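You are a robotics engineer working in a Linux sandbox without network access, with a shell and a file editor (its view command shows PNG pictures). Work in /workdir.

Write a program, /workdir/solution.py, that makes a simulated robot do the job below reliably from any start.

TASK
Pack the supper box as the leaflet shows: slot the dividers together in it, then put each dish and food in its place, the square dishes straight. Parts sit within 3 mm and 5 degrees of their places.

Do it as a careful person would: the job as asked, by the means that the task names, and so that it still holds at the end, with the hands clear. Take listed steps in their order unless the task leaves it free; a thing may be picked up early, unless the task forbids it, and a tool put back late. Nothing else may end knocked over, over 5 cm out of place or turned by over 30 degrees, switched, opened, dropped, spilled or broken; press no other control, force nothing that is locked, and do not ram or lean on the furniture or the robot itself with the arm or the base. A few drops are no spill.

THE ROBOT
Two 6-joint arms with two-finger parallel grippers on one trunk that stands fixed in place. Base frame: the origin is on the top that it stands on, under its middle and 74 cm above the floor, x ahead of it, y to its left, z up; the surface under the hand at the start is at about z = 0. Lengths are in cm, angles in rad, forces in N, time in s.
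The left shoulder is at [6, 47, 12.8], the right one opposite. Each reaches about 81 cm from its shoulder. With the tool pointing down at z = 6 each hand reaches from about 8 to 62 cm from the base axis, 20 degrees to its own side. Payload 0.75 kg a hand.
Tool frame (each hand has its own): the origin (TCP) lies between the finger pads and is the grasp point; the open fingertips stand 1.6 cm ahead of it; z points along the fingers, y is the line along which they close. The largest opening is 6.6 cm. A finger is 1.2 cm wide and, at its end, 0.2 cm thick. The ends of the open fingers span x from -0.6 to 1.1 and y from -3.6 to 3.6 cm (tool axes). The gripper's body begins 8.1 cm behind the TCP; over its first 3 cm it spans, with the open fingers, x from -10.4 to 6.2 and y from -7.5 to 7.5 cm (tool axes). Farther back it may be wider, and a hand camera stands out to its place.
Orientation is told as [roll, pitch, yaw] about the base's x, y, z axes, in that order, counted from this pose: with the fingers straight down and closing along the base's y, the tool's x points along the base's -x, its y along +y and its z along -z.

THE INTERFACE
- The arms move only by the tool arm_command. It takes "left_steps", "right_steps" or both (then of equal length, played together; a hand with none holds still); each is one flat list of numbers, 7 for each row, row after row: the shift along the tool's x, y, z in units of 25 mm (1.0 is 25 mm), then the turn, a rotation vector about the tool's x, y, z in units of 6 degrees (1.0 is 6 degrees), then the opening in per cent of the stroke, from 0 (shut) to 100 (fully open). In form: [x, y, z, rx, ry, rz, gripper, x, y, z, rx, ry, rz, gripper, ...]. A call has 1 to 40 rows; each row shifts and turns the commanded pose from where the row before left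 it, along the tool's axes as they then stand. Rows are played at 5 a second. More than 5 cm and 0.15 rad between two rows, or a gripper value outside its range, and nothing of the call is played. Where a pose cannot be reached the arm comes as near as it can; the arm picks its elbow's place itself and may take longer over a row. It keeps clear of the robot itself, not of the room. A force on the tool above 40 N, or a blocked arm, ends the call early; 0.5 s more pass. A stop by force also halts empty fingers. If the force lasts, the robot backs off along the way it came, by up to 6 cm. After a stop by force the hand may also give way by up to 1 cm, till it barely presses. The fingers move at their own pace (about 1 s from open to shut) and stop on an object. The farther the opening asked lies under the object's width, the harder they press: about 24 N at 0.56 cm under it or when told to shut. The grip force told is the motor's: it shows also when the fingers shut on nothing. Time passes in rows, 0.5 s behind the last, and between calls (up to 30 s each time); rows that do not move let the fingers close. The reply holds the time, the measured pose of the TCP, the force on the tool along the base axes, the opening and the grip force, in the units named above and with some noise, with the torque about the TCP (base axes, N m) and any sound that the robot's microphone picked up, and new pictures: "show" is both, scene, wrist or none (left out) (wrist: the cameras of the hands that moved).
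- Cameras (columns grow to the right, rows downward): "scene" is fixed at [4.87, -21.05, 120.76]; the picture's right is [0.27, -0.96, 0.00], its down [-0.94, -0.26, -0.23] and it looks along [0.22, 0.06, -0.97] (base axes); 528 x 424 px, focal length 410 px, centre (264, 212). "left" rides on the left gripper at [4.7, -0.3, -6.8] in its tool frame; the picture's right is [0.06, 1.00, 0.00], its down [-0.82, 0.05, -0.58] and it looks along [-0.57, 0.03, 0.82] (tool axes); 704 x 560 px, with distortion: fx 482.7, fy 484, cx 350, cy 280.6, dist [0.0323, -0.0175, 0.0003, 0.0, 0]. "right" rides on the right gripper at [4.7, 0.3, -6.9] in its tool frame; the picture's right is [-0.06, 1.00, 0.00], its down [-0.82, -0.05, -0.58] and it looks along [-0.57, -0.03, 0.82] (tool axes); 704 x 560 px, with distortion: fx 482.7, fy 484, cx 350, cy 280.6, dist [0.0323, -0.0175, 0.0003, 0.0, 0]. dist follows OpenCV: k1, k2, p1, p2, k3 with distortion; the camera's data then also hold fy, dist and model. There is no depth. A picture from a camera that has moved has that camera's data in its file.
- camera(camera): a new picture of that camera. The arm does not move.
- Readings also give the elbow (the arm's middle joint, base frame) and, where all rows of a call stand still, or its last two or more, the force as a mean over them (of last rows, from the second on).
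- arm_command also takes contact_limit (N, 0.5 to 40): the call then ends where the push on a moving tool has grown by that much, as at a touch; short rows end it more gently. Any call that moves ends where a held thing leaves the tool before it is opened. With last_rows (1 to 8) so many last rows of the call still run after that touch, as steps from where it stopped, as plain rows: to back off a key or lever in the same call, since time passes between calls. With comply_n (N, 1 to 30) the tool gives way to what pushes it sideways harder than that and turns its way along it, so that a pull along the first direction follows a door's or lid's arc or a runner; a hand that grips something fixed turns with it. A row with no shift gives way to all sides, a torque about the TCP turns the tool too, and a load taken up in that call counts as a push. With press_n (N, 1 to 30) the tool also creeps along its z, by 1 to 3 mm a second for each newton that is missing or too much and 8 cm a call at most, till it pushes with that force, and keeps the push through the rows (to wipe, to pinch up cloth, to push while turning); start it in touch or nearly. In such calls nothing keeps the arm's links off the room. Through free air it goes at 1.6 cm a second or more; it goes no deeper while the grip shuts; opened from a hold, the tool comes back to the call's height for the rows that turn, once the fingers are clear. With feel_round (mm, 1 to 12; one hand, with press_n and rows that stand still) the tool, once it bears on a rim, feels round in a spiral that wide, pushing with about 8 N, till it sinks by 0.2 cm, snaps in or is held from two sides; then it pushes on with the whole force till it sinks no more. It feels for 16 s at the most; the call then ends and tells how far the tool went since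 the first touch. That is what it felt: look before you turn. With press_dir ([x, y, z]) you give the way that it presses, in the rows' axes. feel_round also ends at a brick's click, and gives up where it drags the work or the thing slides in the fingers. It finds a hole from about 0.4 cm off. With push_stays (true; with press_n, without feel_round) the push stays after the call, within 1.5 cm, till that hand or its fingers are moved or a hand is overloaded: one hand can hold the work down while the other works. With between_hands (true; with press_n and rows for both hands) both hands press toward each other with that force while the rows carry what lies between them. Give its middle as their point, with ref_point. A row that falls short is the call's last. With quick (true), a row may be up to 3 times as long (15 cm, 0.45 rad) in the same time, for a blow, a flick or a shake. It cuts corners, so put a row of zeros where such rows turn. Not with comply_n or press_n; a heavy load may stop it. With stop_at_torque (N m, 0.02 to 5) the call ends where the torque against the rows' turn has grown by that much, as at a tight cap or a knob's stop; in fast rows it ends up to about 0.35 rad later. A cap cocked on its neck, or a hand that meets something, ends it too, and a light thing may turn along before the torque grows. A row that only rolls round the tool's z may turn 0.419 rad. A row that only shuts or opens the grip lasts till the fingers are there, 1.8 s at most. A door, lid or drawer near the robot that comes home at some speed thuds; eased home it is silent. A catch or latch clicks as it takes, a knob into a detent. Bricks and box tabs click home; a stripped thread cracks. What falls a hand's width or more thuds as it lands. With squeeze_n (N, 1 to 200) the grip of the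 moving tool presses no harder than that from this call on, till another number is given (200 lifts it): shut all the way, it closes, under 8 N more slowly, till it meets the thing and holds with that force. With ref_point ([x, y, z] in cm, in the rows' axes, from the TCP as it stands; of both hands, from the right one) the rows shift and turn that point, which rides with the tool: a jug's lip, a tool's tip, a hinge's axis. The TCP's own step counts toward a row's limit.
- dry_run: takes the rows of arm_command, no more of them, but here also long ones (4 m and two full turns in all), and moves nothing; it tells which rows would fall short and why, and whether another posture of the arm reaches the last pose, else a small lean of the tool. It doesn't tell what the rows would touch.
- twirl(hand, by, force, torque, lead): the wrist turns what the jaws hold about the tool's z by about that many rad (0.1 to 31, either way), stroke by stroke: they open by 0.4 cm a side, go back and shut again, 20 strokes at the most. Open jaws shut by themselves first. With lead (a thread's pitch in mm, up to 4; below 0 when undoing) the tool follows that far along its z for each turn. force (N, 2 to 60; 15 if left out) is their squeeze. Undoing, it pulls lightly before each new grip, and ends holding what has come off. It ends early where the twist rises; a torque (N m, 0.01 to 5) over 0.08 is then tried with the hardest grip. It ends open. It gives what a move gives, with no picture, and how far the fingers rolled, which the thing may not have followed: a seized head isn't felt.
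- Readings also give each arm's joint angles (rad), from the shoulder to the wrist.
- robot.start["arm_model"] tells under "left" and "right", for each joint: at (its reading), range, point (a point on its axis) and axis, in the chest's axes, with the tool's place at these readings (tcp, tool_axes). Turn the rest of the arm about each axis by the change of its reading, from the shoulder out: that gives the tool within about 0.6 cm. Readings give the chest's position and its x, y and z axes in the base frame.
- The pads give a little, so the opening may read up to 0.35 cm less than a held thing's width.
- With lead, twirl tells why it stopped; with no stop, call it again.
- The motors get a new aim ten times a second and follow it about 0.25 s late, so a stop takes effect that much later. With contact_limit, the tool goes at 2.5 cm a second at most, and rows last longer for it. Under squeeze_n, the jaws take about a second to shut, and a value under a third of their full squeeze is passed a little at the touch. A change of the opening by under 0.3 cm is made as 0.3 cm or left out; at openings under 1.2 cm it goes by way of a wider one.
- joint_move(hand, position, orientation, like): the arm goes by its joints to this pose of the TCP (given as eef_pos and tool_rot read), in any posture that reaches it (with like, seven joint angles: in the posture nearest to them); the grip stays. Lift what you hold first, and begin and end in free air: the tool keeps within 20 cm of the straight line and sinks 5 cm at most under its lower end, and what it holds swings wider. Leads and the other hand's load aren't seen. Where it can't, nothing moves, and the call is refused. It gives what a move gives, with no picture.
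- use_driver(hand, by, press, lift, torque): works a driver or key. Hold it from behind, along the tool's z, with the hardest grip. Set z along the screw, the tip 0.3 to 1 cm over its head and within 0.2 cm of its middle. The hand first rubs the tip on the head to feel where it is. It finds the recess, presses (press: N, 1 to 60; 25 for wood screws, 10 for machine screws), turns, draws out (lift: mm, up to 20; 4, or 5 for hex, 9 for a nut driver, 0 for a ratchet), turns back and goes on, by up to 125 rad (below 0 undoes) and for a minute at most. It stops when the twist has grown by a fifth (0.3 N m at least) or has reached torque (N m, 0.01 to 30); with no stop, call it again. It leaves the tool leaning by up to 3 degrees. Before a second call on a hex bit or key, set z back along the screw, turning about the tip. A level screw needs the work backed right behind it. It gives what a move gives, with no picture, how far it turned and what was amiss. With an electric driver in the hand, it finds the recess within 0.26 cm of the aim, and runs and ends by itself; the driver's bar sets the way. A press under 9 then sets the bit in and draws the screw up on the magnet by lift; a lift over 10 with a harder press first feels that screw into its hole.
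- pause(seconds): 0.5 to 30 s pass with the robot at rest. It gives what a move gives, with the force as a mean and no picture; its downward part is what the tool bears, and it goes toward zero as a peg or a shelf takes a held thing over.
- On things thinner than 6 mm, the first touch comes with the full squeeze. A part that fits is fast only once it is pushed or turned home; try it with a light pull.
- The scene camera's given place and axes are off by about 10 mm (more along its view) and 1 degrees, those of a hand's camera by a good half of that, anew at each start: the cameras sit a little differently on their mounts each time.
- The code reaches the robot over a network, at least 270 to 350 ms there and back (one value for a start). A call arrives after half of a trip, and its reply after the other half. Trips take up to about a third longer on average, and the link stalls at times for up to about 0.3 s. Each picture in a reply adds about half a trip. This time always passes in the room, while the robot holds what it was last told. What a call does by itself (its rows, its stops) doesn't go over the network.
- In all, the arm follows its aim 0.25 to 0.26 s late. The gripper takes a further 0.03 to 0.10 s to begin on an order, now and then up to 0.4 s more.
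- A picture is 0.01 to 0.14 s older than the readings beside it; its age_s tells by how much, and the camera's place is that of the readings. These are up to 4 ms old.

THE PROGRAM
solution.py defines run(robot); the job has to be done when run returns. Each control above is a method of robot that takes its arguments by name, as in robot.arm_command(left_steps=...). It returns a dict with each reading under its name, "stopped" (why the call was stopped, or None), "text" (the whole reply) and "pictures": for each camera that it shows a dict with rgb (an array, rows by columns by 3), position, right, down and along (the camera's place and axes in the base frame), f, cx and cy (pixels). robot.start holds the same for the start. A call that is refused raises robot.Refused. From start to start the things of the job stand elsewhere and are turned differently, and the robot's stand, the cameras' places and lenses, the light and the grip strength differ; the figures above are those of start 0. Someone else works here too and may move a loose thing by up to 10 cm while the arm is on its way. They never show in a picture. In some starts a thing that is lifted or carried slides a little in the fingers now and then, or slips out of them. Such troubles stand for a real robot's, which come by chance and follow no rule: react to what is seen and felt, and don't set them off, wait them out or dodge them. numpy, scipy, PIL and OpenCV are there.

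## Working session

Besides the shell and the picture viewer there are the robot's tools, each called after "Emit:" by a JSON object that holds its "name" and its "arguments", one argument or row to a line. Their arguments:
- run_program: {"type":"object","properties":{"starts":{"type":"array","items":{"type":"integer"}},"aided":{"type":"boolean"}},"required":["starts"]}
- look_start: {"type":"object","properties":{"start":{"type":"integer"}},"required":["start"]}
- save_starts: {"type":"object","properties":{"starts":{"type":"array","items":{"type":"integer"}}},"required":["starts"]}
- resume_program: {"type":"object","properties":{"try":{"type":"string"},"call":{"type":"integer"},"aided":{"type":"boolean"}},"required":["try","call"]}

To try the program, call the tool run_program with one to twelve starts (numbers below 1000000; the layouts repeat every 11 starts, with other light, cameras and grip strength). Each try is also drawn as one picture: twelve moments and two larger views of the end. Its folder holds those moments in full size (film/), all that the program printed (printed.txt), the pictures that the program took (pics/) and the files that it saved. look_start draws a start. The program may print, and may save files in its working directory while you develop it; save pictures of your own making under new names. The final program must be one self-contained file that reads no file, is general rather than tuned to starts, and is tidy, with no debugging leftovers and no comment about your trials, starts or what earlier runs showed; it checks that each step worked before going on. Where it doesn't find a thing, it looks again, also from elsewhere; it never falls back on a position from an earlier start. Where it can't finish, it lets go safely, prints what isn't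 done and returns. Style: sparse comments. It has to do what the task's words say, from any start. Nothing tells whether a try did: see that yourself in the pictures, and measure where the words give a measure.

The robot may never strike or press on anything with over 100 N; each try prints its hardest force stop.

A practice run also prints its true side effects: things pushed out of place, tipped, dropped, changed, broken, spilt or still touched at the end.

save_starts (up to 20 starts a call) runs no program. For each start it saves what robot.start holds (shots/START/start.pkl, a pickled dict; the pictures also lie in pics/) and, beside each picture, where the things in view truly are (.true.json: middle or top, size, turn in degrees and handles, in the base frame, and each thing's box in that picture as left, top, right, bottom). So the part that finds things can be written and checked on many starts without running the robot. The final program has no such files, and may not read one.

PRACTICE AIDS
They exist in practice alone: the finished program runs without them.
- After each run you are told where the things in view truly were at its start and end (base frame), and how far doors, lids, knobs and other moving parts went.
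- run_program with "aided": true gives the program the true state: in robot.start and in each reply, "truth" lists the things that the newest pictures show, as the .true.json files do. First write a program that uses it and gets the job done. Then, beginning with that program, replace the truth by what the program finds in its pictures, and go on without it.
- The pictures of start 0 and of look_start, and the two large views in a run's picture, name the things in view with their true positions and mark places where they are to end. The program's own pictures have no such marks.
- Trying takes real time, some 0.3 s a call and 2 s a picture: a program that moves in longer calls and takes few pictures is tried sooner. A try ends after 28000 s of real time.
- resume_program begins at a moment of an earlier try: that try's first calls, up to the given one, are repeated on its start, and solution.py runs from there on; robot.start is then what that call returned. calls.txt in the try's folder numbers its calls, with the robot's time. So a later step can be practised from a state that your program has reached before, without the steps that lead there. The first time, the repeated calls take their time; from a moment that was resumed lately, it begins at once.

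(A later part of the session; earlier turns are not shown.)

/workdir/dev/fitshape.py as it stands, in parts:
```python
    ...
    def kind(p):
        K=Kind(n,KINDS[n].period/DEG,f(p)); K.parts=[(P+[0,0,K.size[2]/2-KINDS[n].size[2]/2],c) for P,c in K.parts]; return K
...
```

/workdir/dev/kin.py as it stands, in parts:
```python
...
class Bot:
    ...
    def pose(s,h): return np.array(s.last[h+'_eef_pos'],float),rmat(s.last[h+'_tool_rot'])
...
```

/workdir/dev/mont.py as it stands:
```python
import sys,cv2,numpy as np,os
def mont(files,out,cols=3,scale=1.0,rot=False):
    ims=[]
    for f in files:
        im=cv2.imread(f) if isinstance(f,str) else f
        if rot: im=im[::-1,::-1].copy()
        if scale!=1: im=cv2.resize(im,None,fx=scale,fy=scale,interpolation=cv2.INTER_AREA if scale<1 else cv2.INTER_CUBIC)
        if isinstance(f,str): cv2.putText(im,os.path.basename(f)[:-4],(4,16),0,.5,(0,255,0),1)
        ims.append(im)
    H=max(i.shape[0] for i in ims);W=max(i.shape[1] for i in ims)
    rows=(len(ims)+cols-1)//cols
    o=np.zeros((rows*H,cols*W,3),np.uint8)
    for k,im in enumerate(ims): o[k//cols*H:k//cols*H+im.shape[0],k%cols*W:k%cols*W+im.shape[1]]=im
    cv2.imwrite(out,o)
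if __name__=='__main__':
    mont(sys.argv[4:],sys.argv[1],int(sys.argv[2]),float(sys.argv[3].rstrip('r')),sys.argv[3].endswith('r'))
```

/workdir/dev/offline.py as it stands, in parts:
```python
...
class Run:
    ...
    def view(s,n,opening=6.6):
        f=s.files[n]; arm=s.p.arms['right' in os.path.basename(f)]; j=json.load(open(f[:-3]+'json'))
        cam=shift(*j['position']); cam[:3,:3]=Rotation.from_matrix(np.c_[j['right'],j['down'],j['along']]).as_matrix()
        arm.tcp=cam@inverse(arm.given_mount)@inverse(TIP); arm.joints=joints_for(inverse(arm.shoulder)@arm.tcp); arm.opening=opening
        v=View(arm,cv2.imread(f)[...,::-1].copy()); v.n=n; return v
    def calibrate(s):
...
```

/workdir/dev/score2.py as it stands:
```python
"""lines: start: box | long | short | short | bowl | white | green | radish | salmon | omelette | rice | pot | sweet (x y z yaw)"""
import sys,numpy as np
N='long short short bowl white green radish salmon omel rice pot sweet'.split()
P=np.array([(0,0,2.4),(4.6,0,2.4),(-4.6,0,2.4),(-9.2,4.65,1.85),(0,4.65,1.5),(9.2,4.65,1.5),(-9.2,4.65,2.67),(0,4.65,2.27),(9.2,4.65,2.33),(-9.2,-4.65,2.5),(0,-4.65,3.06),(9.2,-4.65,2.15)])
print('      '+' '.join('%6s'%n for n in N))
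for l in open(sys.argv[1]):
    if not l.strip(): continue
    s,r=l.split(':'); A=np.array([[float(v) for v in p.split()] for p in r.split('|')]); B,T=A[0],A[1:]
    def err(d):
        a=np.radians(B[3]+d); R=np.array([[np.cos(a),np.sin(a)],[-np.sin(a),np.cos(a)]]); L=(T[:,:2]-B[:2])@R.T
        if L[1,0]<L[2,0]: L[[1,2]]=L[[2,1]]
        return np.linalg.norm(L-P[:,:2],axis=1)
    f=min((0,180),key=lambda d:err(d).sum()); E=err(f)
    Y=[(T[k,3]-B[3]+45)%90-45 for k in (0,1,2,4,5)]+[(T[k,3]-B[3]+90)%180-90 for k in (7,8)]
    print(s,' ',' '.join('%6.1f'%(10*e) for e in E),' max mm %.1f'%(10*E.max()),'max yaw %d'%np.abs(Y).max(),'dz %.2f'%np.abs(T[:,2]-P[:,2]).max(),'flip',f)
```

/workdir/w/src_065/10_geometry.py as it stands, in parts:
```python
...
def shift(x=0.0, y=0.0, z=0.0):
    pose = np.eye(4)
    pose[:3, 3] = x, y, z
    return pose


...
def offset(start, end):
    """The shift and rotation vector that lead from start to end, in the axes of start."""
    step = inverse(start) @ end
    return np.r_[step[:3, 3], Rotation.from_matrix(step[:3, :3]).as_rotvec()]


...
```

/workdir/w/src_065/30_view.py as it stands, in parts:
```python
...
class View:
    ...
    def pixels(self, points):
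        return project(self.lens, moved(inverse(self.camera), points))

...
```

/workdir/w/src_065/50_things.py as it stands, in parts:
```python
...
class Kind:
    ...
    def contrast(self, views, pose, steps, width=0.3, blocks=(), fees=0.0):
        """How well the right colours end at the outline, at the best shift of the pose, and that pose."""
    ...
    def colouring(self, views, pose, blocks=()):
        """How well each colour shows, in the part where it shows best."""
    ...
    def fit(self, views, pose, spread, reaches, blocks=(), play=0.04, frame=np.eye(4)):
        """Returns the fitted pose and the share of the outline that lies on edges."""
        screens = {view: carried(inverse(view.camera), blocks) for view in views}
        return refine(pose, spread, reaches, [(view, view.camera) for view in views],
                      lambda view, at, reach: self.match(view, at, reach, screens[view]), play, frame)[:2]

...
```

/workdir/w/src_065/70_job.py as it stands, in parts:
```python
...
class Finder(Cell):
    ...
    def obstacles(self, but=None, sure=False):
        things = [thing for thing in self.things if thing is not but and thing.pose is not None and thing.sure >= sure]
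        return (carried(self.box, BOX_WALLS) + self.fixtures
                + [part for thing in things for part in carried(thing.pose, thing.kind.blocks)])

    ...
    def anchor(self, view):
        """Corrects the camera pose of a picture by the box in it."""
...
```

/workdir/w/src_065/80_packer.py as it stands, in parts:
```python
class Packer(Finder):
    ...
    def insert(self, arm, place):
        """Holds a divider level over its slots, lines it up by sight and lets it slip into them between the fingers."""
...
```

Emit:
{"name": "run_program", "arguments": {
  "starts": [140,141,142,143,144,145,146,147,148,149,150],
  "aided": false
}}

```text
start 140: the program ran to its end; ended at 2132 s after 841 calls; force stops 0; side effects: none; picture: runs/065_start140/film.png
truly, at the start (base frame, cm): lacquer supper box middle [23.1, 7.2, 2.2], turned -7.0 degrees; long divider middle [51.1, 29.6, 2.4], turned -89.0 degrees; short divider middle [42.1, 29.5, 2.4], turned -89.0 degrees; short divider middle [46.6, 29.6, 2.4], turned -89.0 degrees; little blue bowl middle [30.1, 25.1, 1.3], turned 2.0 degrees; square white dish middle [15.8, 30.5, 0.9], turned -146.0 degrees; square green dish middle [23.5, 40.2, 0.9], turned -71.0 degrees; simmered radish round middle [45.3, -29.5, 1.6], turned 108.0 degrees; grilled salmon piece middle [49.0, -6.1, 1.2], turned -166.0 degrees; rolled omelette slice middle [20.4, -15.7, 1.2], turned -51.0 degrees; moulded rice cake middle [39.8, -17.9, 3.1], turned 25.0 degrees; lidded soy pot middle [38.7, -28.6, 3.7], turned 100.0 degrees; food board middle [32.4, -26.0, 0.6], turned -90.0 degrees; divider rack middle [46.6, 29.6, 0.8], turned -89.0 degrees; leaflet middle [66.0, 7.0, 13.3], turned -90.0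 degrees
truly, at the end (base frame, cm): lacquer supper box middle [23.1, 7.3, 2.2], turned -6.0 degrees; long divider middle [23.1, 7.3, 2.4], turned -6.0 degrees; short divider middle [27.6, 6.8, 2.4], turned 84.0 degrees; short divider middle [18.6, 7.8, 2.5], turned 84.0 degrees; little blue bowl middle [14.5, 12.9, 1.9], turned -57.0 degrees; square white dish middle [23.6, 11.8, 1.5], turned -97.0 degrees; square green dish middle [32.8, 10.8, 1.5], turned -97.0 degrees; simmered radish round middle [14.5, 12.9, 2.7], turned -152.0 degrees; grilled salmon piece middle [23.6, 11.8, 2.3], turned -6.0 degrees; rolled omelette slice middle [32.8, 10.8, 2.3], turned -6.0 degrees; moulded rice cake middle [13.4, 3.7, 2.5], turned 30.0 degrees; lidded soy pot middle [22.6, 2.6, 3.1], turned 10.0 degrees; pink bean sweet middle [31.9, 1.8, 2.2], turned 130.0 degrees; food board middle [32.4, -26.0, 0.6], turned -90.0 degrees; divider rack middle [46.6, 29.6, 0.8], turned -89.0 degrees; rice vinegar bottle middle [68.9, -45.0, 10.0], turned -99.0 degrees
Packing the long divider: the left arm was stopped (stopped in row 8 (left hand): the held thing left the tool; the commanded pose is now the measured one).
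Packing the salmon: the salmon was not found.
The supper box is packed.

start 141: the program ran to its end; ended at 5475 s after 1902 calls; force stops 0; side effects: none; picture: runs/065_start141/film.png
truly, at the start (base frame, cm): lacquer supper box middle [38.1, 1.9, 2.2], turned -177.0 degrees; long divider middle [53.2, 34.9, 2.4], turned -86.0 degrees; short divider middle [44.3, 34.3, 2.4], turned -86.0 degrees; short divider middle [48.8, 34.6, 2.4], turned -86.0 degrees; little blue bowl middle [28.6, 18.1, 1.3], turned -42.0 degrees; square white dish middle [22.9, 30.3, 0.9], turned -29.0 degrees; square green dish middle [25.0, 46.6, 0.9], turned -127.0 degrees; simmered radish round middle [23.9, -37.1, 1.6], turned -108.0 degrees; grilled salmon piece middle [49.9, -16.1, 1.2], turned -88.0 degrees; rolled omelette slice middle [33.9, -19.6, 2.1], turned 43.0 degrees; moulded rice cake middle [42.9, -25.1, 3.1], turned 123.0 degrees; lidded soy pot middle [52.4, -29.3, 2.5], turned -108.0 degrees; pink bean sweet middle [31.2, -45.0, 2.8], turned -31.0 degrees; food board middle [37.4, -33.1, 0.6], turned -91.0 degrees; divider rack middle [48.8, 34.6, 0.8], turned -86.0 degrees; leaflet middle [68.2, 0.2, 13.3], turned -94.0 degrees
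truly, at the end (base frame, cm): lacquer supper box middle [38.1, 1.9, 2.2], turned -177.0 degrees; long divider middle [38.1, 1.9, 2.4], turned 3.0 degrees; short divider middle [42.6, 2.2, 2.4], turned -87.0 degrees; short divider middle [33.5, 1.7, 2.4], turned -87.0 degrees; little blue bowl middle [28.7, 6.0, 1.9], turned -20.0 degrees; square white dish middle [37.8, 6.4, 1.5], turned -87.0 degrees; square green dish middle [47.0, 7.0, 1.5], turned 93.0 degrees; simmered radish round middle [28.7, 5.9, 2.7], turned -161.0 degrees; grilled salmon piece middle [37.8, 6.5, 2.3], turned -177.0 degrees; rolled omelette slice middle [46.9, 7.1, 2.3], turned -176.0 degrees; moulded rice cake middle [40.3, -29.9, 3.1], turned 123.0 degrees; lidded soy pot middle [52.4, -29.3, 2.5], turned -108.0 degrees; pink bean sweet middle [31.2, -45.0, 2.8], turned -31.0 degrees; food board middle [37.4, -33.1, 0.6], turned -91.0 degrees; divider rack middle [48.7, 34.6, 0.8], turned -86.0 degrees
Packing the salmon: the salmon was not found.
Packing the radish: the radish was not found.
Packing the radish: the radish was not found.
Packing the radish: the radish was not found.
Packing the radish: the radish was not found.
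Packing the radish: the radish was not found.
Packing the radish: the radish was not found.
Packing the radish: the radish was not found.
Packing the radish: the radish was not found.
Packing the radish: the radish was not found.
Packing the radish: the radish was not found.
Packing the radish: the radish was not found.
Packing the radish: the radish was not found.
Packing the radish: the radish was not found.
Packing the radish: the radish was not found.
Packing the radish: the radish was not found.
Packing the radish: the radish was not found.
Packing the radish: the radish was not found.
Packing the radish: the radish was not found.
Packing the radish: the radish was not found.
Packing the radish: the radish was not found.
Packing the radish: the radish was not found.
Packing the radish: the radish was not found.
Giving up: the radish is not in its place. Not in place: radish, bean sweet, soy pot, rice cake

start 142: the program ran to its end; ended at 2006 s after 853 calls; force stops 0; side effects: none; picture: runs/065_start142/film.png
truly, at the start (base frame, cm): lacquer supper box middle [31.5, -14.6, 2.2], turned -32.0 degrees; long divider middle [43.3, 16.6, 2.4], turned -105.0 degrees; short divider middle [34.6, 18.9, 2.4], turned -105.0 degrees; short divider middle [38.9, 17.7, 2.4], turned -105.0 degrees; little blue bowl middle [20.8, 6.9, 1.3], turned 92.0 degrees; square white dish middle [14.1, 25.8, 0.9], turned 133.0 degrees; square green dish middle [61.6, 13.2, 0.9], turned 110.0 degrees; simmered radish round middle [53.8, -39.3, 1.6], turned 3.0 degrees; grilled salmon piece middle [53.1, -19.1, 1.2], turned 175.0 degrees; rolled omelette slice middle [24.3, -34.1, 1.2], turned 177.0 degrees; moulded rice cake middle [29.8, -49.8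, 3.1], turned -72.0 degrees; lidded soy pot middle [37.6, -45.6, 3.7], turned -126.0 degrees; pink bean sweet middle [23.8, -41.0, 1.6], turned -24.0 degrees; food board middle [38.0, -47.0, 0.6], turned -90.0 degrees; divider rack middle [38.9, 17.7, 0.8], turned -105.0 degrees; leaflet middle [67.9, -17.7, 13.3], turned -87.0 degrees
truly, at the end (base frame, cm): lacquer supper box middle [31.4, -14.4, 2.2], turned -32.0 degrees; long divider middle [31.3, -14.4, 2.4], turned -32.0 degrees; short divider middle [27.5, -12.0, 2.4], turned -122.0 degrees; short divider middle [35.2, -16.8, 2.4], turned 58.0 degrees; little blue bowl middle [36.7, -23.4, 1.9], turned -90.0 degrees; square white dish middle [29.0, -18.2, 1.5], turned 148.0 degrees; square green dish middle [21.0, -13.5, 1.5], turned 58.0 degrees; simmered radish round middle [36.7, -23.2, 2.7], turned -151.0 degrees; grilled salmon piece middle [29.1, -18.3, 2.3], turned 148.0 degrees; rolled omelette slice middle [21.1, -13.4, 2.3], turned 147.0 degrees; moulded rice cake middle [41.6, -15.4, 2.5], turned 24.0 degrees; lidded soy pot middle [33.9, -10.5, 3.1], turned -141.0 degrees; pink bean sweet middle [26.1, -5.4, 2.2], turned -92.0 degrees; food board middle [38.0, -47.0, 0.6], turned -90.0 degrees; divider rack middle [39.0, 17.7, 0.8], turned -105.0 degrees
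Packing the soy pot: the right arm was stopped (stopped in row 7 (right hand): the held thing left the tool; the commanded pose is now the measured one).
The supper box is packed.

start 143: the program ran to its end; ended at 1926 s after 775 calls; force stops 0; side effects: none; picture: runs/065_start143/film.png
truly, at the start (base frame, cm): lacquer supper box middle [37.7, -15.2, 2.2], turned -67.0 degrees; long divider middle [43.4, 18.2, 2.4], turned -99.0 degrees; short divider middle [34.5, 19.6, 2.4], turned -99.0 degrees; short divider middle [38.9, 18.9, 2.4], turned -99.0 degrees; little blue bowl middle [11.2, 3.5, 1.3], turned -157.0 degrees; square white dish middle [3.3, 16.6, 0.9], turned 41.0 degrees; square green dish middle [17.5, 17.6, 0.9], turned -172.0 degrees; simmered radish round middle [49.9, -35.9, 1.6], turned -104.0 degrees; grilled salmon piece middle [47.9, -42.1, 1.2], turned 10.0 degrees; rolled omelette slice middle [29.3, -63.6, 1.2], turned 0.0 degrees; moulded rice cake middle [20.5, -58.0, 1.9], turned 84.0 degrees; lidded soy pot middle [35.1, -45.0, 3.7], turned 158.0 degrees; pink bean sweet middle [42.5, -61.2, 1.6], turned -164.0 degrees; food board middle [32.4, -46.0, 0.6], turned -90.0 degrees; pickled plums jar middle [68.9, 44.0, 4.3], turned -78.0 degrees; rice seasoning jar middle [67.7, 35.0, 4.8], turned -96.0 degrees
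truly, at the end (base frame, cm): lacquer supper box middle [37.5, -14.8, 2.2], turned -67.0 degrees; long divider middle [37.6, -14.8, 2.4], turned -67.0 degrees; short divider middle [35.8, -10.6, 2.4], turned -157.0 degrees; short divider middle [39.3, -19.0, 2.4], turned 23.0 degrees; little blue bowl middle [36.8, -25.1, 1.9], turned -140.0 degrees; square white dish middle [33.2, -16.7, 1.5], turned 113.0 degrees; square green dish middle [29.7, -8.1, 1.5], turned 113.0 degrees; simmered radish round middle [36.8, -25.1, 2.7], turned -168.0 degrees; grilled salmon piece middle [33.2, -16.7, 2.3], turned 113.0 degrees; rolled omelette slice middle [29.7, -8.1, 2.3], turned -67.0 degrees; moulded rice cake middle [45.3, -21.6, 2.5], turned -57.0 degrees; lidded soy pot middle [41.8, -12.9, 3.1], turned -150.0 degrees; pink bean sweet middle [38.3, -4.5, 2.2], turned -173.0 degrees; food board middle [32.4, -46.0, 0.6], turned -90.0 degrees; divider rack middle [38.7, 19.0, 0.8], turned -98.0 degrees
Packing the long divider: the long divider was not where it had been.
Packing the green dish: the green dish was not where it had been.
The supper box is packed.

start 144: the program ran to its end; ended at 1986 s after 800 calls; force stops 0; side effects: none; picture: runs/065_start144/film.png
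truly, at the start (base frame, cm): lacquer supper box middle [41.9, 1.3, 2.2], turned 91.0 degrees; long divider middle [49.5, 31.8, 2.4], turned -110.0 degrees; short divider middle [41.0, 34.9, 2.4], turned -110.0 degrees; short divider middle [45.3, 33.3, 2.4], turned -110.0 degrees; little blue bowl middle [24.4, 20.2, 1.3], turned 7.0 degrees; square white dish middle [11.6, 18.5, 0.9], turned 17.0 degrees; square green dish middle [19.0, 37.7, 0.9], turned -124.0 degrees; simmered radish round middle [41.7, -46.1, 1.6], turned 33.0 degrees; grilled salmon piece middle [26.3, -26.1, 1.2], turned 135.0 degrees; rolled omelette slice middle [49.4, -29.5, 1.2], turned -7.0 degrees; moulded rice cake middle [25.2, -42.6, 1.9], turned -141.0 degrees; lidded soy pot middle [33.3, -21.4, 3.7], turned 54.0 degrees; pink bean sweet middle [24.8, -34.1, 1.6], turned 8.0 degrees; food board middle [37.4, -31.0, 0.6], turned -90.0 degrees; divider rack middle [45.3, 33.3, 0.8], turned -110.0 degrees; leaflet middle [67.0, 5.3, 13.3], turned -91.0 degrees
truly, at the end (base frame, cm): lacquer supper box middle [41.9, 1.3, 2.2], turned 91.0 degrees; long divider middle [41.9, 1.3, 2.4], turned -89.0 degrees; short divider middle [41.9, 5.8, 2.5], turned -179.0 degrees; short divider middle [42.0, -3.2, 2.4], turned 1.0 degrees; little blue bowl middle [37.5, -8.0, 1.9], turned 175.0 degrees; square white dish middle [37.2, 1.3, 1.5], turned -89.0 degrees; square green dish middle [37.2, 10.3, 1.5], turned 2.0 degrees; simmered radish round middle [37.4, -8.1, 2.7], turned 160.0 degrees; grilled salmon piece middle [37.2, 1.3, 2.3], turned 90.0 degrees; rolled omelette slice middle [37.2, 10.4, 2.3], turned 91.0 degrees; moulded rice cake middle [46.7, -7.8, 2.5], turned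 126.0 degrees; lidded soy pot middle [46.6, 1.5, 3.1], turned -155.0 degrees; pink bean sweet middle [46.5, 10.6, 2.2], turned 47.0 degrees; food board middle [37.4, -31.0, 0.6], turned -90.0 degrees; divider rack middle [45.4, 33.3, 0.8], turned -110.0 degrees
Packing the rice cake: the box was not seen where it had been.
The supper box is packed.

start 145: the program ran to its end; ended at 1987 s after 827 calls; force stops 0; side effects: none; picture: runs/065_start145/film.png
truly, at the start (base frame, cm): lacquer supper box middle [26.3, -14.7, 2.2], turned 177.0 degrees; long divider middle [47.5, 14.8, 2.4], turned -109.0 degrees; short divider middle [39.0, 17.7, 2.4], turned -109.0 degrees; short divider middle [43.3, 16.2, 2.4], turned -109.0 degrees; little blue bowl middle [12.7, 27.1, 1.3], turned -144.0 degrees; square white dish middle [28.1, 7.2, 0.9], turned 108.0 degrees; square green dish middle [12.4, 6.3, 0.9], turned 88.0 degrees; simmered radish round middle [20.9, -49.3, 1.6], turned -160.0 degrees; grilled salmon piece middle [49.4, -37.3, 1.2], turned 175.0 degrees; rolled omelette slice middle [45.2, -27.6, 1.2], turned -174.0 degrees; moulded rice cake middle [44.9, -55.5, 1.9], turned -159.0 degrees; lidded soy pot middle [25.7, -60.6, 1.9], turned 0.0 degrees; pink bean sweet middle [15.8, -36.0, 1.6], turned -152.0 degrees; divider rack middle [43.3, 16.2, 0.8], turned -109.0 degrees; food board middle [33.2, -44.8, 0.6], turned -91.0 degrees; leaflet middle [65.2, -13.3, 13.3], turned -93.0 degrees
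truly, at the end (base frame, cm): lacquer supper box middle [26.3, -14.4, 2.2], turned 177.0 degrees; long divider middle [26.3, -14.4, 2.4], turned 177.0 degrees; short divider middle [30.8, -14.7, 2.4], turned -93.0 degrees; short divider middle [21.7, -14.2, 2.4], turned -93.0 degrees; little blue bowl middle [17.4, -9.4, 1.9], turned 123.0 degrees; square white dish middle [26.5, -9.8, 1.5], turned 178.0 degrees; square green dish middle [35.6, -10.2, 1.5], turned -3.0 degrees; simmered radish round middle [17.4, -9.3, 2.7], turned -170.0 degrees; grilled salmon piece middle [26.6, -9.7, 2.3], turned 177.0 degrees; rolled omelette slice middle [35.7, -10.2, 2.3], turned 177.0 degrees; moulded rice cake middle [16.9, -18.6, 2.5], turned -81.0 degrees; lidded soy pot middle [26.0, -19.2, 3.1], turned -37.0 degrees; pink bean sweet middle [35.3, -19.6, 2.2], turned -41.0 degrees; food board middle [33.2, -44.8, 0.6], turned -91.0 degrees; divider rack middle [43.4, 16.2, 0.8], turned -109.0 degrees; pickled plums jar middle [68.9, 44.0, 4.3], turned -78.0 degrees
The supper box is packed.

start 146: the program ran to its end; ended at 1971 s after 789 calls; force stops 0; side effects: none; picture: runs/065_start146/film.png
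truly, at the start (base frame, cm): lacquer supper box middle [26.9, -14.1, 2.2], turned 161.0 degrees; long divider middle [52.1, 16.0, 2.4], turned -96.0 degrees; short divider middle [43.2, 17.0, 2.4], turned -96.0 degrees; short divider middle [47.6, 16.5, 2.4], turned -96.0 degrees; little blue bowl middle [50.7, -5.7, 1.3], turned -124.0 degrees; square white dish middle [14.9, 10.7, 0.9], turned 180.0 degrees; square green dish middle [21.3, 32.7, 0.9], turned -134.0 degrees; simmered radish round middle [58.8, -54.8, 1.7], turned -72.0 degrees; grilled salmon piece middle [36.2, -46.2, 2.4], turned -37.0 degrees; rolled omelette slice middle [47.4, -63.1, 1.2], turned 33.0 degrees; moulded rice cake middle [24.6, -35.6, 1.9], turned 7.0 degrees; lidded soy pot middle [52.7, -33.9, 1.9], turned -73.0 degrees; pink bean sweet middle [48.5, -50.8, 2.8], turned 169.0 degrees; food board middle [43.5, -49.1, 0.6], turned -71.0 degrees; pickled plums jar middle [73.9, 44.0, 4.3], turned -78.0 degrees; divider rack middle [47.6, 16.5, 0.8], turned -96.0 degrees
truly, at the end (base frame, cm): lacquer supper box middle [26.7, -13.7, 2.2], turned 161.0 degrees; long divider middle [26.8, -13.7, 2.4], turned -19.0 degrees; short divider middle [22.5, -12.2, 2.4], turned -109.0 degrees; short divider middle [31.0, -15.3, 2.4], turned -109.0 degrees; little blue bowl middle [33.9, -21.1, 1.9], turned 135.0 degrees; square white dish middle [25.2, -18.0, 1.5], turned -19.0 degrees; square green dish middle [16.6, -15.2, 1.5], turned -19.0 degrees; simmered radish round middle [33.8, -21.1, 2.7], turned -2.0 degrees; grilled salmon piece middle [25.2, -18.0, 2.3], turned 160.0 degrees; rolled omelette slice middle [16.6, -15.1, 2.3], turned -18.0 degrees; moulded rice cake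 middle [37.0, -12.4, 2.5], turned 15.0 degrees; lidded soy pot middle [28.3, -9.3, 3.1], turned -2.0 degrees; pink bean sweet middle [19.6, -6.2, 2.2], turned 30.0 degrees; food board middle [43.5, -49.1, 0.6], turned -71.0 degrees; divider rack middle [48.3, 16.4, 0.8], turned -96.0 degrees
The supper box is packed.

start 147: the program ran to its end; ended at 1913 s after 749 calls; force stops 0; side effects: none; picture: runs/065_start147/film.png
truly, at the start (base frame, cm): lacquer supper box middle [27.1, -10.3, 2.2], turned 160.0 degrees; long divider middle [47.2, 20.6, 2.4], turned -92.0 degrees; short divider middle [38.2, 21.0, 2.4], turned -92.0 degrees; short divider middle [42.7, 20.8, 2.4], turned -92.0 degrees; little blue bowl middle [25.8, 11.0, 1.3], turned 110.0 degrees; square green dish middle [14.3, 31.2, 0.9], turned 169.0 degrees; simmered radish round middle [16.0, -37.5, 1.6], turned -15.0 degrees; grilled salmon piece middle [36.8, -41.4, 2.4], turned -146.0 degrees; rolled omelette slice middle [35.3, -58.1, 1.2], turned -173.0 degrees; moulded rice cake middle [42.7, -50.0, 2.6], turned -168.0 degrees; lidded soy pot middle [44.9, -36.1, 2.5], turned 78.0 degrees; pink bean sweet middle [18.4, -29.4, 1.6], turned 50.0 degrees; food board middle [32.4, -41.0, 0.6], turned -90.0 degrees; divider rack middle [42.7, 20.8, 0.8], turned -92.0 degrees; leaflet middle [60.7, -11.7, 13.3], turned -86.0 degrees
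truly, at the end (base frame, cm): lacquer supper box middle [27.1, -10.3, 2.2], turned 160.0 degrees; long divider middle [27.0, -10.2, 2.4], turned -20.0 degrees; short divider middle [22.8, -8.7, 2.4], turned -110.0 degrees; short divider middle [31.3, -11.8, 2.4], turned -110.0 degrees; little blue bowl middle [34.2, -17.7, 1.9], turned -30.0 degrees; square white dish middle [25.5, -14.5, 1.5], turned -20.0 degrees; square green dish middle [16.8, -11.6, 1.5], turned -19.0 degrees; simmered radish round middle [34.0, -17.7, 2.7], turned 101.0 degrees; grilled salmon piece middle [25.5, -14.6, 2.3], turned 160.0 degrees; rolled omelette slice middle [16.9, -11.6, 2.3], turned -20.0 degrees; moulded rice cake middle [37.4, -9.0, 2.5], turned -93.0 degrees; lidded soy pot middle [28.6, -5.8, 3.1], turned -60.0 degrees; pink bean sweet middle [20.0, -2.7, 2.2], turned -50.0 degrees; food board middle [32.4, -41.0, 0.6], turned -90.0 degrees; divider rack middle [42.8, 20.8, 0.8], turned -92.0 degrees; rice seasoning jar middle [67.7, 40.0, 4.8], turned -96.0 degrees
Packing the rice cake: the rice cake was not where it had been.
The supper box is packed.

start 148: the program ran to its end; ended at 1816 s after 715 calls; force stops 0; side effects: none; picture: runs/065_start148/film.png
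truly, at the start (base frame, cm): lacquer supper box middle [30.0, -14.3, 2.2], turned -84.0 degrees; long divider middle [37.5, 15.8, 2.4], turned -107.0 degrees; short divider middle [28.9, 18.4, 2.4], turned -107.0 degrees; short divider middle [33.2, 17.1, 2.4], turned -107.0 degrees; little blue bowl middle [8.8, 6.1, 1.3], turned -67.0 degrees; square white dish middle [55.8, 8.6, 0.9], turned 78.0 degrees; square green dish middle [16.2, 19.7, 0.9], turned 14.0 degrees; simmered radish round middle [29.7, -62.3, 1.6], turned -46.0 degrees; grilled salmon piece middle [46.3, -20.6, 1.2], turned -51.0 degrees; rolled omelette slice middle [18.2, -33.1, 1.2], turned 30.0 degrees; moulded rice cake middle [45.9, -27.7, 1.9], turned 77.0 degrees; lidded soy pot middle [45.3, -36.4, 2.5], turned 134.0 degrees; pink bean sweet middle [18.7, -41.4, 1.6], turned -163.0 degrees; food board middle [32.4, -46.0, 0.6], turned -90.0 degrees; pickled plums jar middle [68.9, 44.0, 4.3], turned -78.0 degrees; rice seasoning jar middle [67.7, 35.0, 4.8], turned -96.0 degrees
truly, at the end (base frame, cm): lacquer supper box middle [29.9, -14.1, 2.2], turned -84.0 degrees; long divider middle [30.0, -14.1, 2.4], turned -84.0 degrees; short divider middle [29.4, -9.6, 2.4], turned -174.0 degrees; short divider middle [30.5, -18.6, 2.4], turned -174.0 degrees; little blue bowl middle [26.4, -23.7, 1.9], turned -100.0 degrees; square white dish middle [25.3, -14.5, 1.5], turned -84.0 degrees; square green dish middle [24.3, -5.4, 1.5], turned 96.0 degrees; simmered radish round middle [26.4, -23.8, 2.7], turned -9.0 degrees; grilled salmon piece middle [25.4, -14.5, 2.3], turned 96.0 degrees; rolled omelette slice middle [24.4, -5.3, 2.3], turned -84.0 degrees; moulded rice cake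 middle [35.7, -22.8, 2.5], turned 105.0 degrees; lidded soy pot middle [34.6, -13.6, 3.1], turned 40.0 degrees; pink bean sweet middle [33.5, -4.4, 2.2], turned 12.0 degrees; food board middle [32.4, -46.0, 0.6], turned -90.0 degrees; divider rack middle [33.2, 17.1, 0.8], turned -107.0 degrees
The supper box is packed.

start 149: the program ran to its end; ended at 2273 s after 896 calls; force stops 0; side effects: none; picture: runs/065_start149/film.png
truly, at the start (base frame, cm): lacquer supper box middle [35.4, -6.4, 2.2], turned -82.0 degrees; long divider middle [52.1, 21.4, 2.4], turned -80.0 degrees; short divider middle [43.3, 19.9, 2.4], turned -80.0 degrees; short divider middle [47.7, 20.6, 2.4], turned -80.0 degrees; little blue bowl middle [44.4, 36.0, 1.3], turned 21.0 degrees; square white dish middle [19.6, 14.8, 0.9], turned -82.0 degrees; square green dish middle [19.6, 33.4, 0.9], turned 29.0 degrees; simmered radish round middle [40.1, -56.7, 1.6], turned 143.0 degrees; grilled salmon piece middle [55.6, -14.4, 1.2], turned -62.0 degrees; rolled omelette slice middle [42.9, -30.6, 2.4], turned 16.0 degrees; moulded rice cake middle [21.5, -28.3, 1.9], turned 13.0 degrees; lidded soy pot middle [24.8, -51.3, 2.5], turned 36.0 degrees; pink bean sweet middle [50.0, -28.9, 1.6], turned 44.0 degrees; divider rack middle [47.7, 20.6, 0.8], turned -80.0 degrees; food board middle [37.4, -41.0, 0.6], turned -90.0 degrees; leaflet middle [70.2, -14.3, 13.3], turned -89.0 degrees
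truly, at the end (base frame, cm): lacquer supper box middle [35.3, -6.3, 2.2], turned -82.0 degrees; long divider middle [35.4, -6.3, 2.4], turned -82.0 degrees; short divider middle [34.7, -1.9, 2.4], turned 8.0 degrees; short divider middle [35.9, -10.9, 2.4], turned -172.0 degrees; little blue bowl middle [31.9, -16.1, 1.9], turned -119.0 degrees; square white dish middle [30.7, -7.1, 1.5], turned 98.0 degrees; square green dish middle [29.6, 2.2, 1.5], turned 97.0 degrees; simmered radish round middle [32.0, -16.0, 2.7], turned -104.0 degrees; grilled salmon piece middle [30.7, -7.0, 2.3], turned 98.0 degrees; rolled omelette slice middle [29.6, 2.0, 2.3], turned -82.0 degrees; moulded rice cake middle [41.2, -14.9, 2.5], turned -174.0 degrees; lidded soy pot middle [39.8, -5.6, 3.1], turned -120.0 degrees; pink bean sweet middle [38.7, 3.4, 2.2], turned -153.0 degrees; food board middle [37.4, -41.0, 0.6], turned -90.0 degrees; divider rack middle [47.7, 20.6, 0.8], turned -80.0 degrees
Packing the white dish: the right arm was stopped (stopped in row 13 (right hand): the held thing left the tool; the commanded pose is now the measured one).
The supper box is packed.

start 150: the program ran to its end; ended at 1913 s after 757 calls; force stops 0; side effects: none; picture: runs/065_start150/film.png
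truly, at the start (base frame, cm): lacquer supper box middle [27.9, -10.2, 2.2], turned 74.0 degrees; long divider middle [50.3, 25.3, 2.4], turned -87.0 degrees; short divider middle [41.3, 24.8, 2.4], turned -87.0 degrees; short divider middle [45.8, 25.0, 2.4], turned -87.0 degrees; little blue bowl middle [50.1, -12.8, 1.3], turned -24.0 degrees; square white dish middle [67.9, 17.5, 0.9], turned 19.0 degrees; square green dish middle [14.1, 22.5, 0.9], turned 81.0 degrees; simmered radish round middle [26.1, -32.9, 1.6], turned -70.0 degrees; grilled salmon piece middle [54.5, -28.5, 1.2], turned 172.0 degrees; rolled omelette slice middle [33.8, -52.1, 2.4], turned 4.0 degrees; moulded rice cake middle [25.0, -51.9, 1.9], turned 127.0 degrees; lidded soy pot middle [51.4, -45.7, 2.5], turned -42.0 degrees; pink bean sweet middle [49.1, -36.5, 1.6], turned 12.0 degrees; food board middle [37.4, -41.0, 0.6], turned -90.0 degrees; divider rack middle [45.8, 25.0, 0.8], turned -87.0 degrees; leaflet middle [68.1, -11.1, 13.3], turned -89.0 degrees
truly, at the end (base frame, cm): lacquer supper box middle [27.8, -10.0, 2.2], turned 74.0 degrees; long divider middle [27.8, -10.0, 2.4], turned -105.0 degrees; short divider middle [29.0, -5.6, 2.4], turned -16.0 degrees; short divider middle [26.6, -14.4, 2.4], turned -15.0 degrees; little blue bowl middle [20.8, -17.6, 1.9], turned -145.0 degrees; square white dish middle [23.3, -8.7, 1.5], turned -105.0 degrees; square green dish middle [25.9, 0.2, 1.5], turned 75.0 degrees; simmered radish round middle [20.8, -17.5, 2.7], turned 102.0 degrees; grilled salmon piece middle [23.3, -8.6, 2.3], turned 75.0 degrees; rolled omelette slice middle [25.8, 0.0, 2.3], turned 74.0 degrees; moulded rice cake middle [29.8, -20.1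, 2.5], turned -94.0 degrees; lidded soy pot middle [32.3, -11.2, 3.1], turned 161.0 degrees; pink bean sweet middle [34.8, -2.3, 2.2], turned -127.0 degrees; food board middle [37.4, -41.0, 0.6], turned -90.0 degrees; divider rack middle [45.8, 25.0, 0.8], turned -87.0 degrees
The supper box is packed.
```

```bash
cd /workdir; cmp solution.py w/solution_065.py && echo same; cat > w/end065.txt <<'E'
140: 23.1 7.3 2.2 -6|23.1 7.3 2.4 -6|27.6 6.8 2.4 84|18.6 7.8 2.5 84|14.5 12.9 1.9 -57|23.6 11.8 1.5 -97|32.8 10.8 1.5 -97|14.5 12.9 2.7 -152|23.6 11.8 2.3 -6|32.8 10.8 2.3 -6|13.4 3.7 2.5 30|22.6 2.6 3.1 10|31.9 1.8 2.2 130
142: 31.4 -14.4 2.2 -32|31.3 -14.4 2.4 -32|27.5 -12.0 2.4 -122|35.2 -16.8 2.4 58|36.7 -23.4 1.9 -90|29.0 -18.2 1.5 148|21.0 -13.5 1.5 58|36.7 -23.2 2.7 -151|29.1 -18.3 2.3 148|21.1 -13.4 2.3 147|41.6 -15.4 2.5 24|33.9 -10.5 3.1 -141|26.1 -5.4 2.2 -92
143: 37.5 -14.8 2.2 -67|37.6 -14.8 2.4 -67|35.8 -10.6 2.4 -157|39.3 -19.0 2.4 23|36.8 -25.1 1.9 -140|33.2 -16.7 1.5 113|29.7 -8.1 1.5 113|36.8 -25.1 2.7 -168|33.2 -16.7 2.3 113|29.7 -8.1 2.3 -67|45.3 -21.6 2.5 -57|41.8 -12.9 3.1 -150|38.3 -4.5 2.2 -173
144: 41.9 1.3 2.2 91|41.9 1.3 2.4 -89|41.9 5.8 2.5 -179|42.0 -3.2 2.4 1|37.5 -8.0 1.9 175|37.2 1.3 1.5 -89|37.2 10.3 1.5 2|37.4 -8.1 2.7 160|37.2 1.3 2.3 90|37.2 10.4 2.3 91|46.7 -7.8 2.5 126|46.6 1.5 3.1 -155|46.5 10.6 2.2 47
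145: 26.3 -14.4 2.2 177|26.3 -14.4 2.4 177|30.8 -14.7 2.4 -93|21.7 -14.2 2.4 -93|17.4 -9.4 1.9 123|26.5 -9.8 1.5 178|35.6 -10.2 1.5 -3|17.4 -9.3 2.7 -170|26.6 -9.7 2.3 177|35.7 -10.2 2.3 177|16.9 -18.6 2.5 -81|26.0 -19.2 3.1 -37|35.3 -19.6 2.2 -41
146: 26.7 -13.7 2.2 161|26.8 -13.7 2.4 -19|22.5 -12.2 2.4 -109|31.0 -15.3 2.4 -109|33.9 -21.1 1.9 135|25.2 -18.0 1.5 -19|16.6 -15.2 1.5 -19|33.8 -21.1 2.7 -2|25.2 -18.0 2.3 160|16.6 -15.1 2.3 -18|37.0 -12.4 2.5 15|28.3 -9.3 3.1 -2|19.6 -6.2 2.2 30
147: 27.1 -10.3 2.2 160|27.0 -10.2 2.4 -20|22.8 -8.7 2.4 -110|31.3 -11.8 2.4 -110|34.2 -17.7 1.9 -30|25.5 -14.5 1.5 -20|16.8 -11.6 1.5 -19|34.0 -17.7 2.7 101|25.5 -14.6 2.3 160|16.9 -11.6 2.3 -20|37.4 -9.0 2.5 -93|28.6 -5.8 3.1 -60|20.0 -2.7 2.2 -50
148: 29.9 -14.1 2.2 -84|30.0 -14.1 2.4 -84|29.4 -9.6 2.4 -174|30.5 -18.6 2.4 -174|26.4 -23.7 1.9 -100|25.3 -14.5 1.5 -84|24.3 -5.4 1.5 96|26.4 -23.8 2.7 -9|25.4 -14.5 2.3 96|24.4 -5.3 2.3 -84|35.7 -22.8 2.5 105|34.6 -13.6 3.1 40|33.5 -4.4 2.2 12
149: 35.3 -6.3 2.2 -82|35.4 -6.3 2.4 -82|34.7 -1.9 2.4 8|35.9 -10.9 2.4 -172|31.9 -16.1 1.9 -119|30.7 -7.1 1.5 98|29.6 2.2 1.5 97|32.0 -16.0 2.7 -104|30.7 -7.0 2.3 98|29.6 2.0 2.3 -82|41.2 -14.9 2.5 -174|39.8 -5.6 3.1 -120|38.7 3.4 2.2 -153
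150: 27.8 -10.0 2.2 74|27.8 -10.0 2.4 -105|29.0 -5.6 2.4 -16|26.6 -14.4 2.4 -15|20.8 -17.6 1.9 -145|23.3 -8.7 1.5 -105|25.9 0.2 1.5 75|20.8 -17.5 2.7 102|23.3 -8.6 2.3 75|25.8 0.0 2.3 74|29.8 -20.1 2.5 -94|32.3 -11.2 3.1 161|34.8 -2.3 2.2 -127
E
python3 dev/score2.py w/end065.txt; python3 - <<'E'
import sys,glob,cv2,numpy as np
F=sorted(glob.glob('/workdir/runs/065_start141/pics/*.png'),key=lambda f:int(f.split('/')[-1].split('_')[0]))
print(len(F)); F=F[140:212]
ims=[]
for f in F:
    im=cv2.resize(cv2.imread(f),(176,140)); cv2.putText(im,f.split('/')[-1][:-4],(2,12),0,0.4,(0,255,255),1); ims.append(im)
cv2.imwrite('/workdir/w/a.jpg',np.vstack([np.hstack(ims[k:k+9]) for k in range(0,72,9)]))
E
```

```text
same
        long  short  short   bowl  white  green radish salmon   omel   rice    pot  sweet
140      0.0    0.8    0.8    0.7    1.3    1.8    0.7    1.3    1.8    0.9    0.8    1.6  max mm 1.8 max yaw 1 dz 0.10 flip 0
142      1.0    0.4    1.1    1.9    1.6    1.4    0.4    1.7    0.8    0.9    0.6    1.9  max mm 1.9 max yaw 1 dz 0.05 flip 180
143      1.0    1.0    0.3    0.2    0.9    0.9    0.2    0.9    0.9    1.7    0.9    1.2  max mm 1.7 max yaw 0 dz 0.05 flip 180
144      0.0    1.3    1.0    0.9    1.0    1.6    1.2    1.0    1.1    0.2    1.3    1.1  max mm 1.6 max yaw 1 dz 0.10 flip 0
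145      0.0    1.1    0.4    1.3    0.6    1.4    0.5    0.8    0.5    0.5    1.7    0.9  max mm 1.7 max yaw 1 dz 0.05 flip 180
146      1.0    1.5    1.1    0.2    1.0    1.5    0.9    1.0    1.1    1.3    0.9    1.4  max mm 1.5 max yaw 1 dz 0.05 flip 0
147      1.4    0.3    1.4    1.2    1.7    1.0    1.9    0.7    0.8    1.0    1.6    1.0  max mm 1.9 max yaw 1 dz 0.05 flip 0
148      1.0    0.8    1.4    1.7    0.9    0.4    1.8    1.5    1.6    2.2    0.8    0.9  max mm 2.2 max yaw 0 dz 0.05 flip 180
149      1.0    1.6    0.6    0.9    1.5    1.9    0.6    0.5    2.5    1.4    1.2    1.0  max mm 2.5 max yaw 1 dz 0.05 flip 180
150      0.0    0.7    0.7    0.4    0.4    0.8    0.6    1.2    1.4    0.7    0.9    1.4  max mm 1.4 max yaw 1 dz 0.05 flip 0
714
```

View /workdir/w/a.jpg

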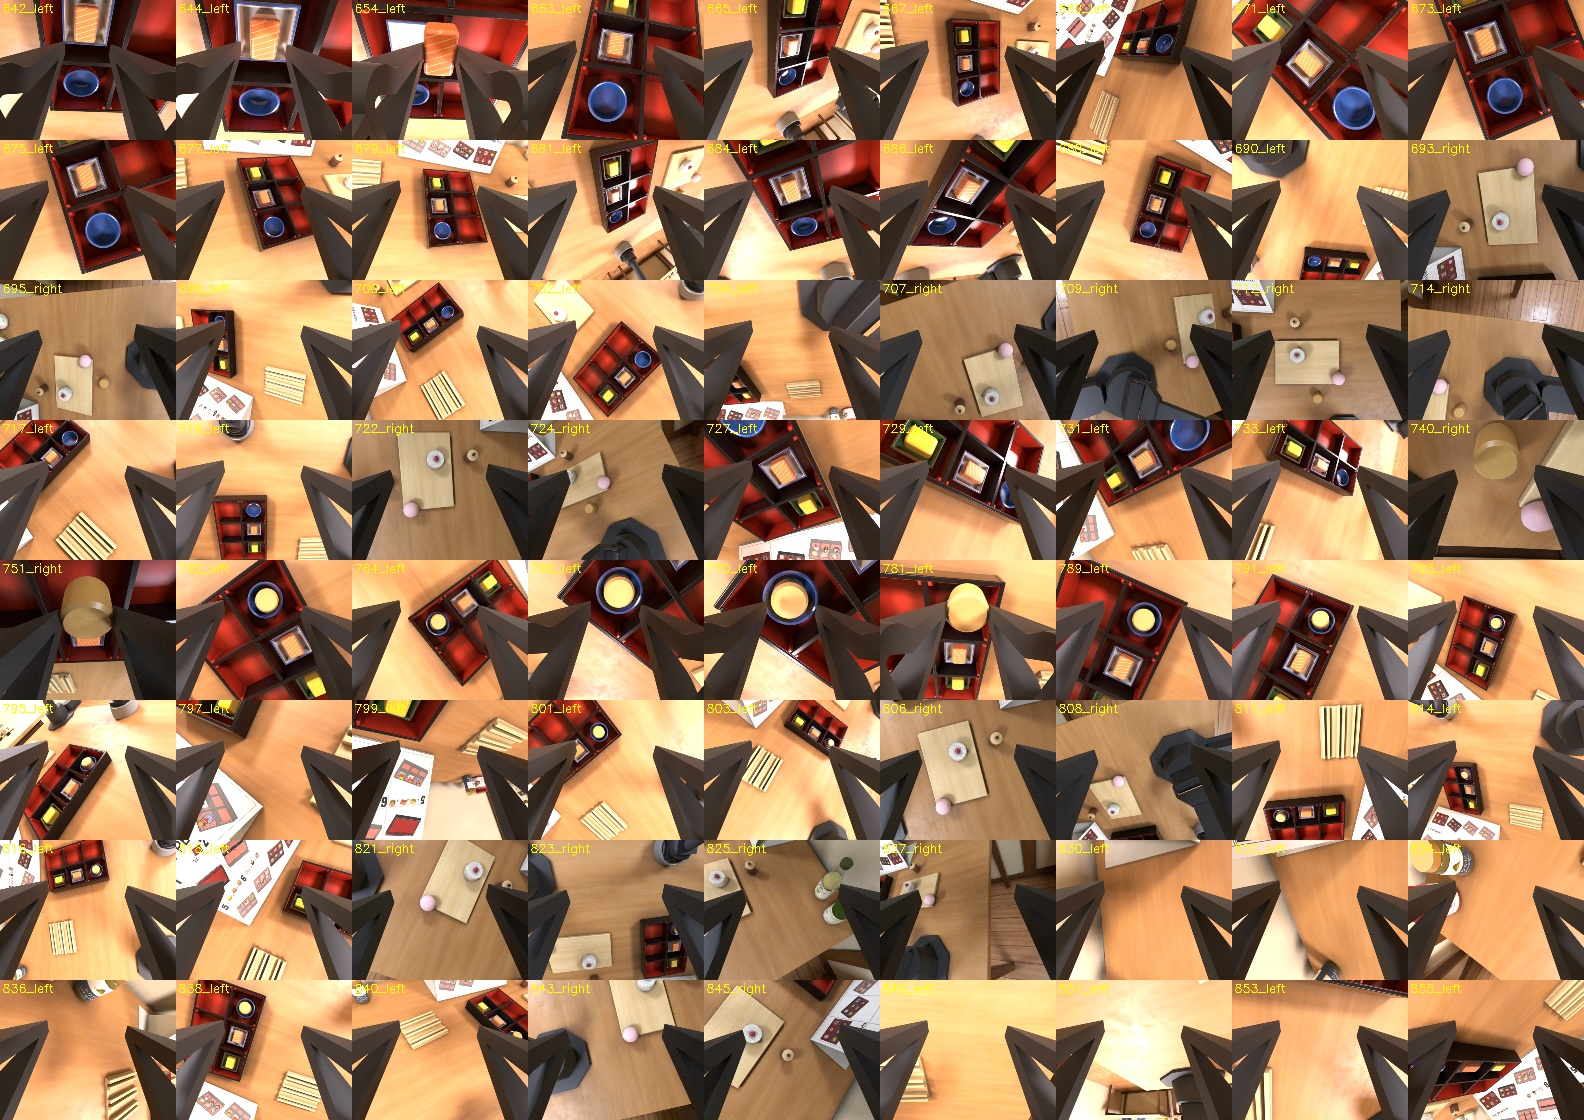

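Emit:
{"name": "save_starts", "arguments": {
  "starts": [140,141]
}}

```text
shots/140: start.pkl, pics/000_scene.true.json, pics/000_right.true.json, pics/000_left.true.json
shots/141: start.pkl, pics/000_scene.true.json, pics/000_right.true.json, pics/000_left.true.json
```

```bash
cd /workdir; cat > w/r141.py <<'E'
import sys; sys.path.insert(0,"/workdir/dev")
from offline import *
R=Run('065_start141'); R.calibrate(); p=R.p
print([a.gain*255 for a in p.arms])
for t in p.things[:9]: t.pose=p.box@t.place; t.sure=True; t.done=True
for k,pairs in ((7,[(663,665),(671,673),(684,686),(727,729),(731,733)]),(8,[(762,764),(789,791)])):
    t=p.things[k]; kind=t.kind
    for pair in pairs:
        V=[R.view(n) for n in pair]
        for v in V: p.anchor(v)
        B=p.obstacles(t); pose,share=kind.fit(V,t.pose,[1,1,0.06,0.01,0.01,0.3],(9,5,3,3),B)
        px=V[0].pixels((pose@shift(z=kind.size[2]/2))[None,:3,3])[0].astype(int)
        print(kind.name,pair,'share %.2f colouring %.2f contrast %.2f'%(share,kind.colouring(V,pose,B),kind.contrast(V,pose,np.zeros((1,3)),blocks=B)[0]),offset(t.pose,pose)[:3],'top rgb',np.median(V[0].rgb[px[1]-8:px[1]+8,px[0]-8:px[0]+8],(0,1)))
E
python3 w/r141.py; python3 - <<'E'
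import glob,cv2,numpy as np,collections
out=[]
for d in sorted(glob.glob('/workdir/runs/05[5-9]_*')+glob.glob('/workdir/runs/06[015]_*')):
    row=[]
    for h in('left','right'):
        F=sorted(glob.glob(d+'/pics/0[0-8]?_%s.png'%h))[1:7]
        if F: row.append(np.mean([(cv2.imread(f)[:250:4,::4,2]>=253).mean() for f in F]))
    if len(row)==2: out.append((max(row),min(row),d[-12:]))
print(len(out)); print(*['%.2f %.2f %s'%o for o in sorted(out)[::-1][:14]],sep='\n')
E
```

```text
box [38.06  2.36] 3.435916852577519 misfit 0.7287165854091716 leaflet [68.38  0.71] 0.8151351351351351
left [-0.07  0.29  0.32  1.09 -0.01  1.52] [-0.14  0.31  0.17] [-0.02 -0.19 -0.02] [ 0.13  0.07 -1.05] [-0.41 -0.04 -0.73]
right [-0.84  0.1   0.17  5.2  -0.67  4.38] [ 0.14 -0.31  0.2 ] [-0.05 -0.42 -0.21] [-0.39  0.    0.85] [-0.22  0.03 -0.18]
[array([1.15, 1.23, 1.22]), array([1.69, 1.65, 1.53])]
salmon (663, 665) share 0.72 colouring 0.49 contrast 0.17 [ 0.04 -0.1   0.03] top rgb [254. 187. 109.]
salmon (671, 673) share 1.00 colouring 0.77 contrast 0.28 [-0.03 -0.08  0.01] top rgb [255. 214. 125.]
salmon (684, 686) share 0.88 colouring 0.36 contrast 0.08 [-0.01 -0.09  0.08] top rgb [254.5 199.  115. ]
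salmon (727, 729) share 0.83 colouring 0.56 contrast 0.29 [ 0.   -0.08  0.08] top rgb [255. 182. 104.]
salmon (731, 733) share 0.74 colouring 0.65 contrast 0.27 [ 0.   -0.13  0.03] top rgb [254. 177. 101.]
radish (762, 764) share 0.97 colouring 0.93 contrast 0.10 [0.25 0.29 0.03] top rgb [255. 250. 152.]
radish (789, 791) share 0.96 colouring 0.65 contrast 0.03 [ 0.08 -0.07  0.06] top rgb [255. 244. 148.]
79
0.35 0.00 065_start141
0.22 0.07 065_start140
0.16 0.00 065_start147
0.08 0.01 /055_start90
0.07 0.04 057_start102
0.07 0.00 060_start125
0.07 0.00 /056_start90
0.07 0.00 056_start106
0.06 0.01 /055_start97
0.06 0.00 /055_start98
0.06 0.00 065_start146
0.06 0.00 058_start117
0.06 0.04 056_start102
0.06 0.02 060_start127
```

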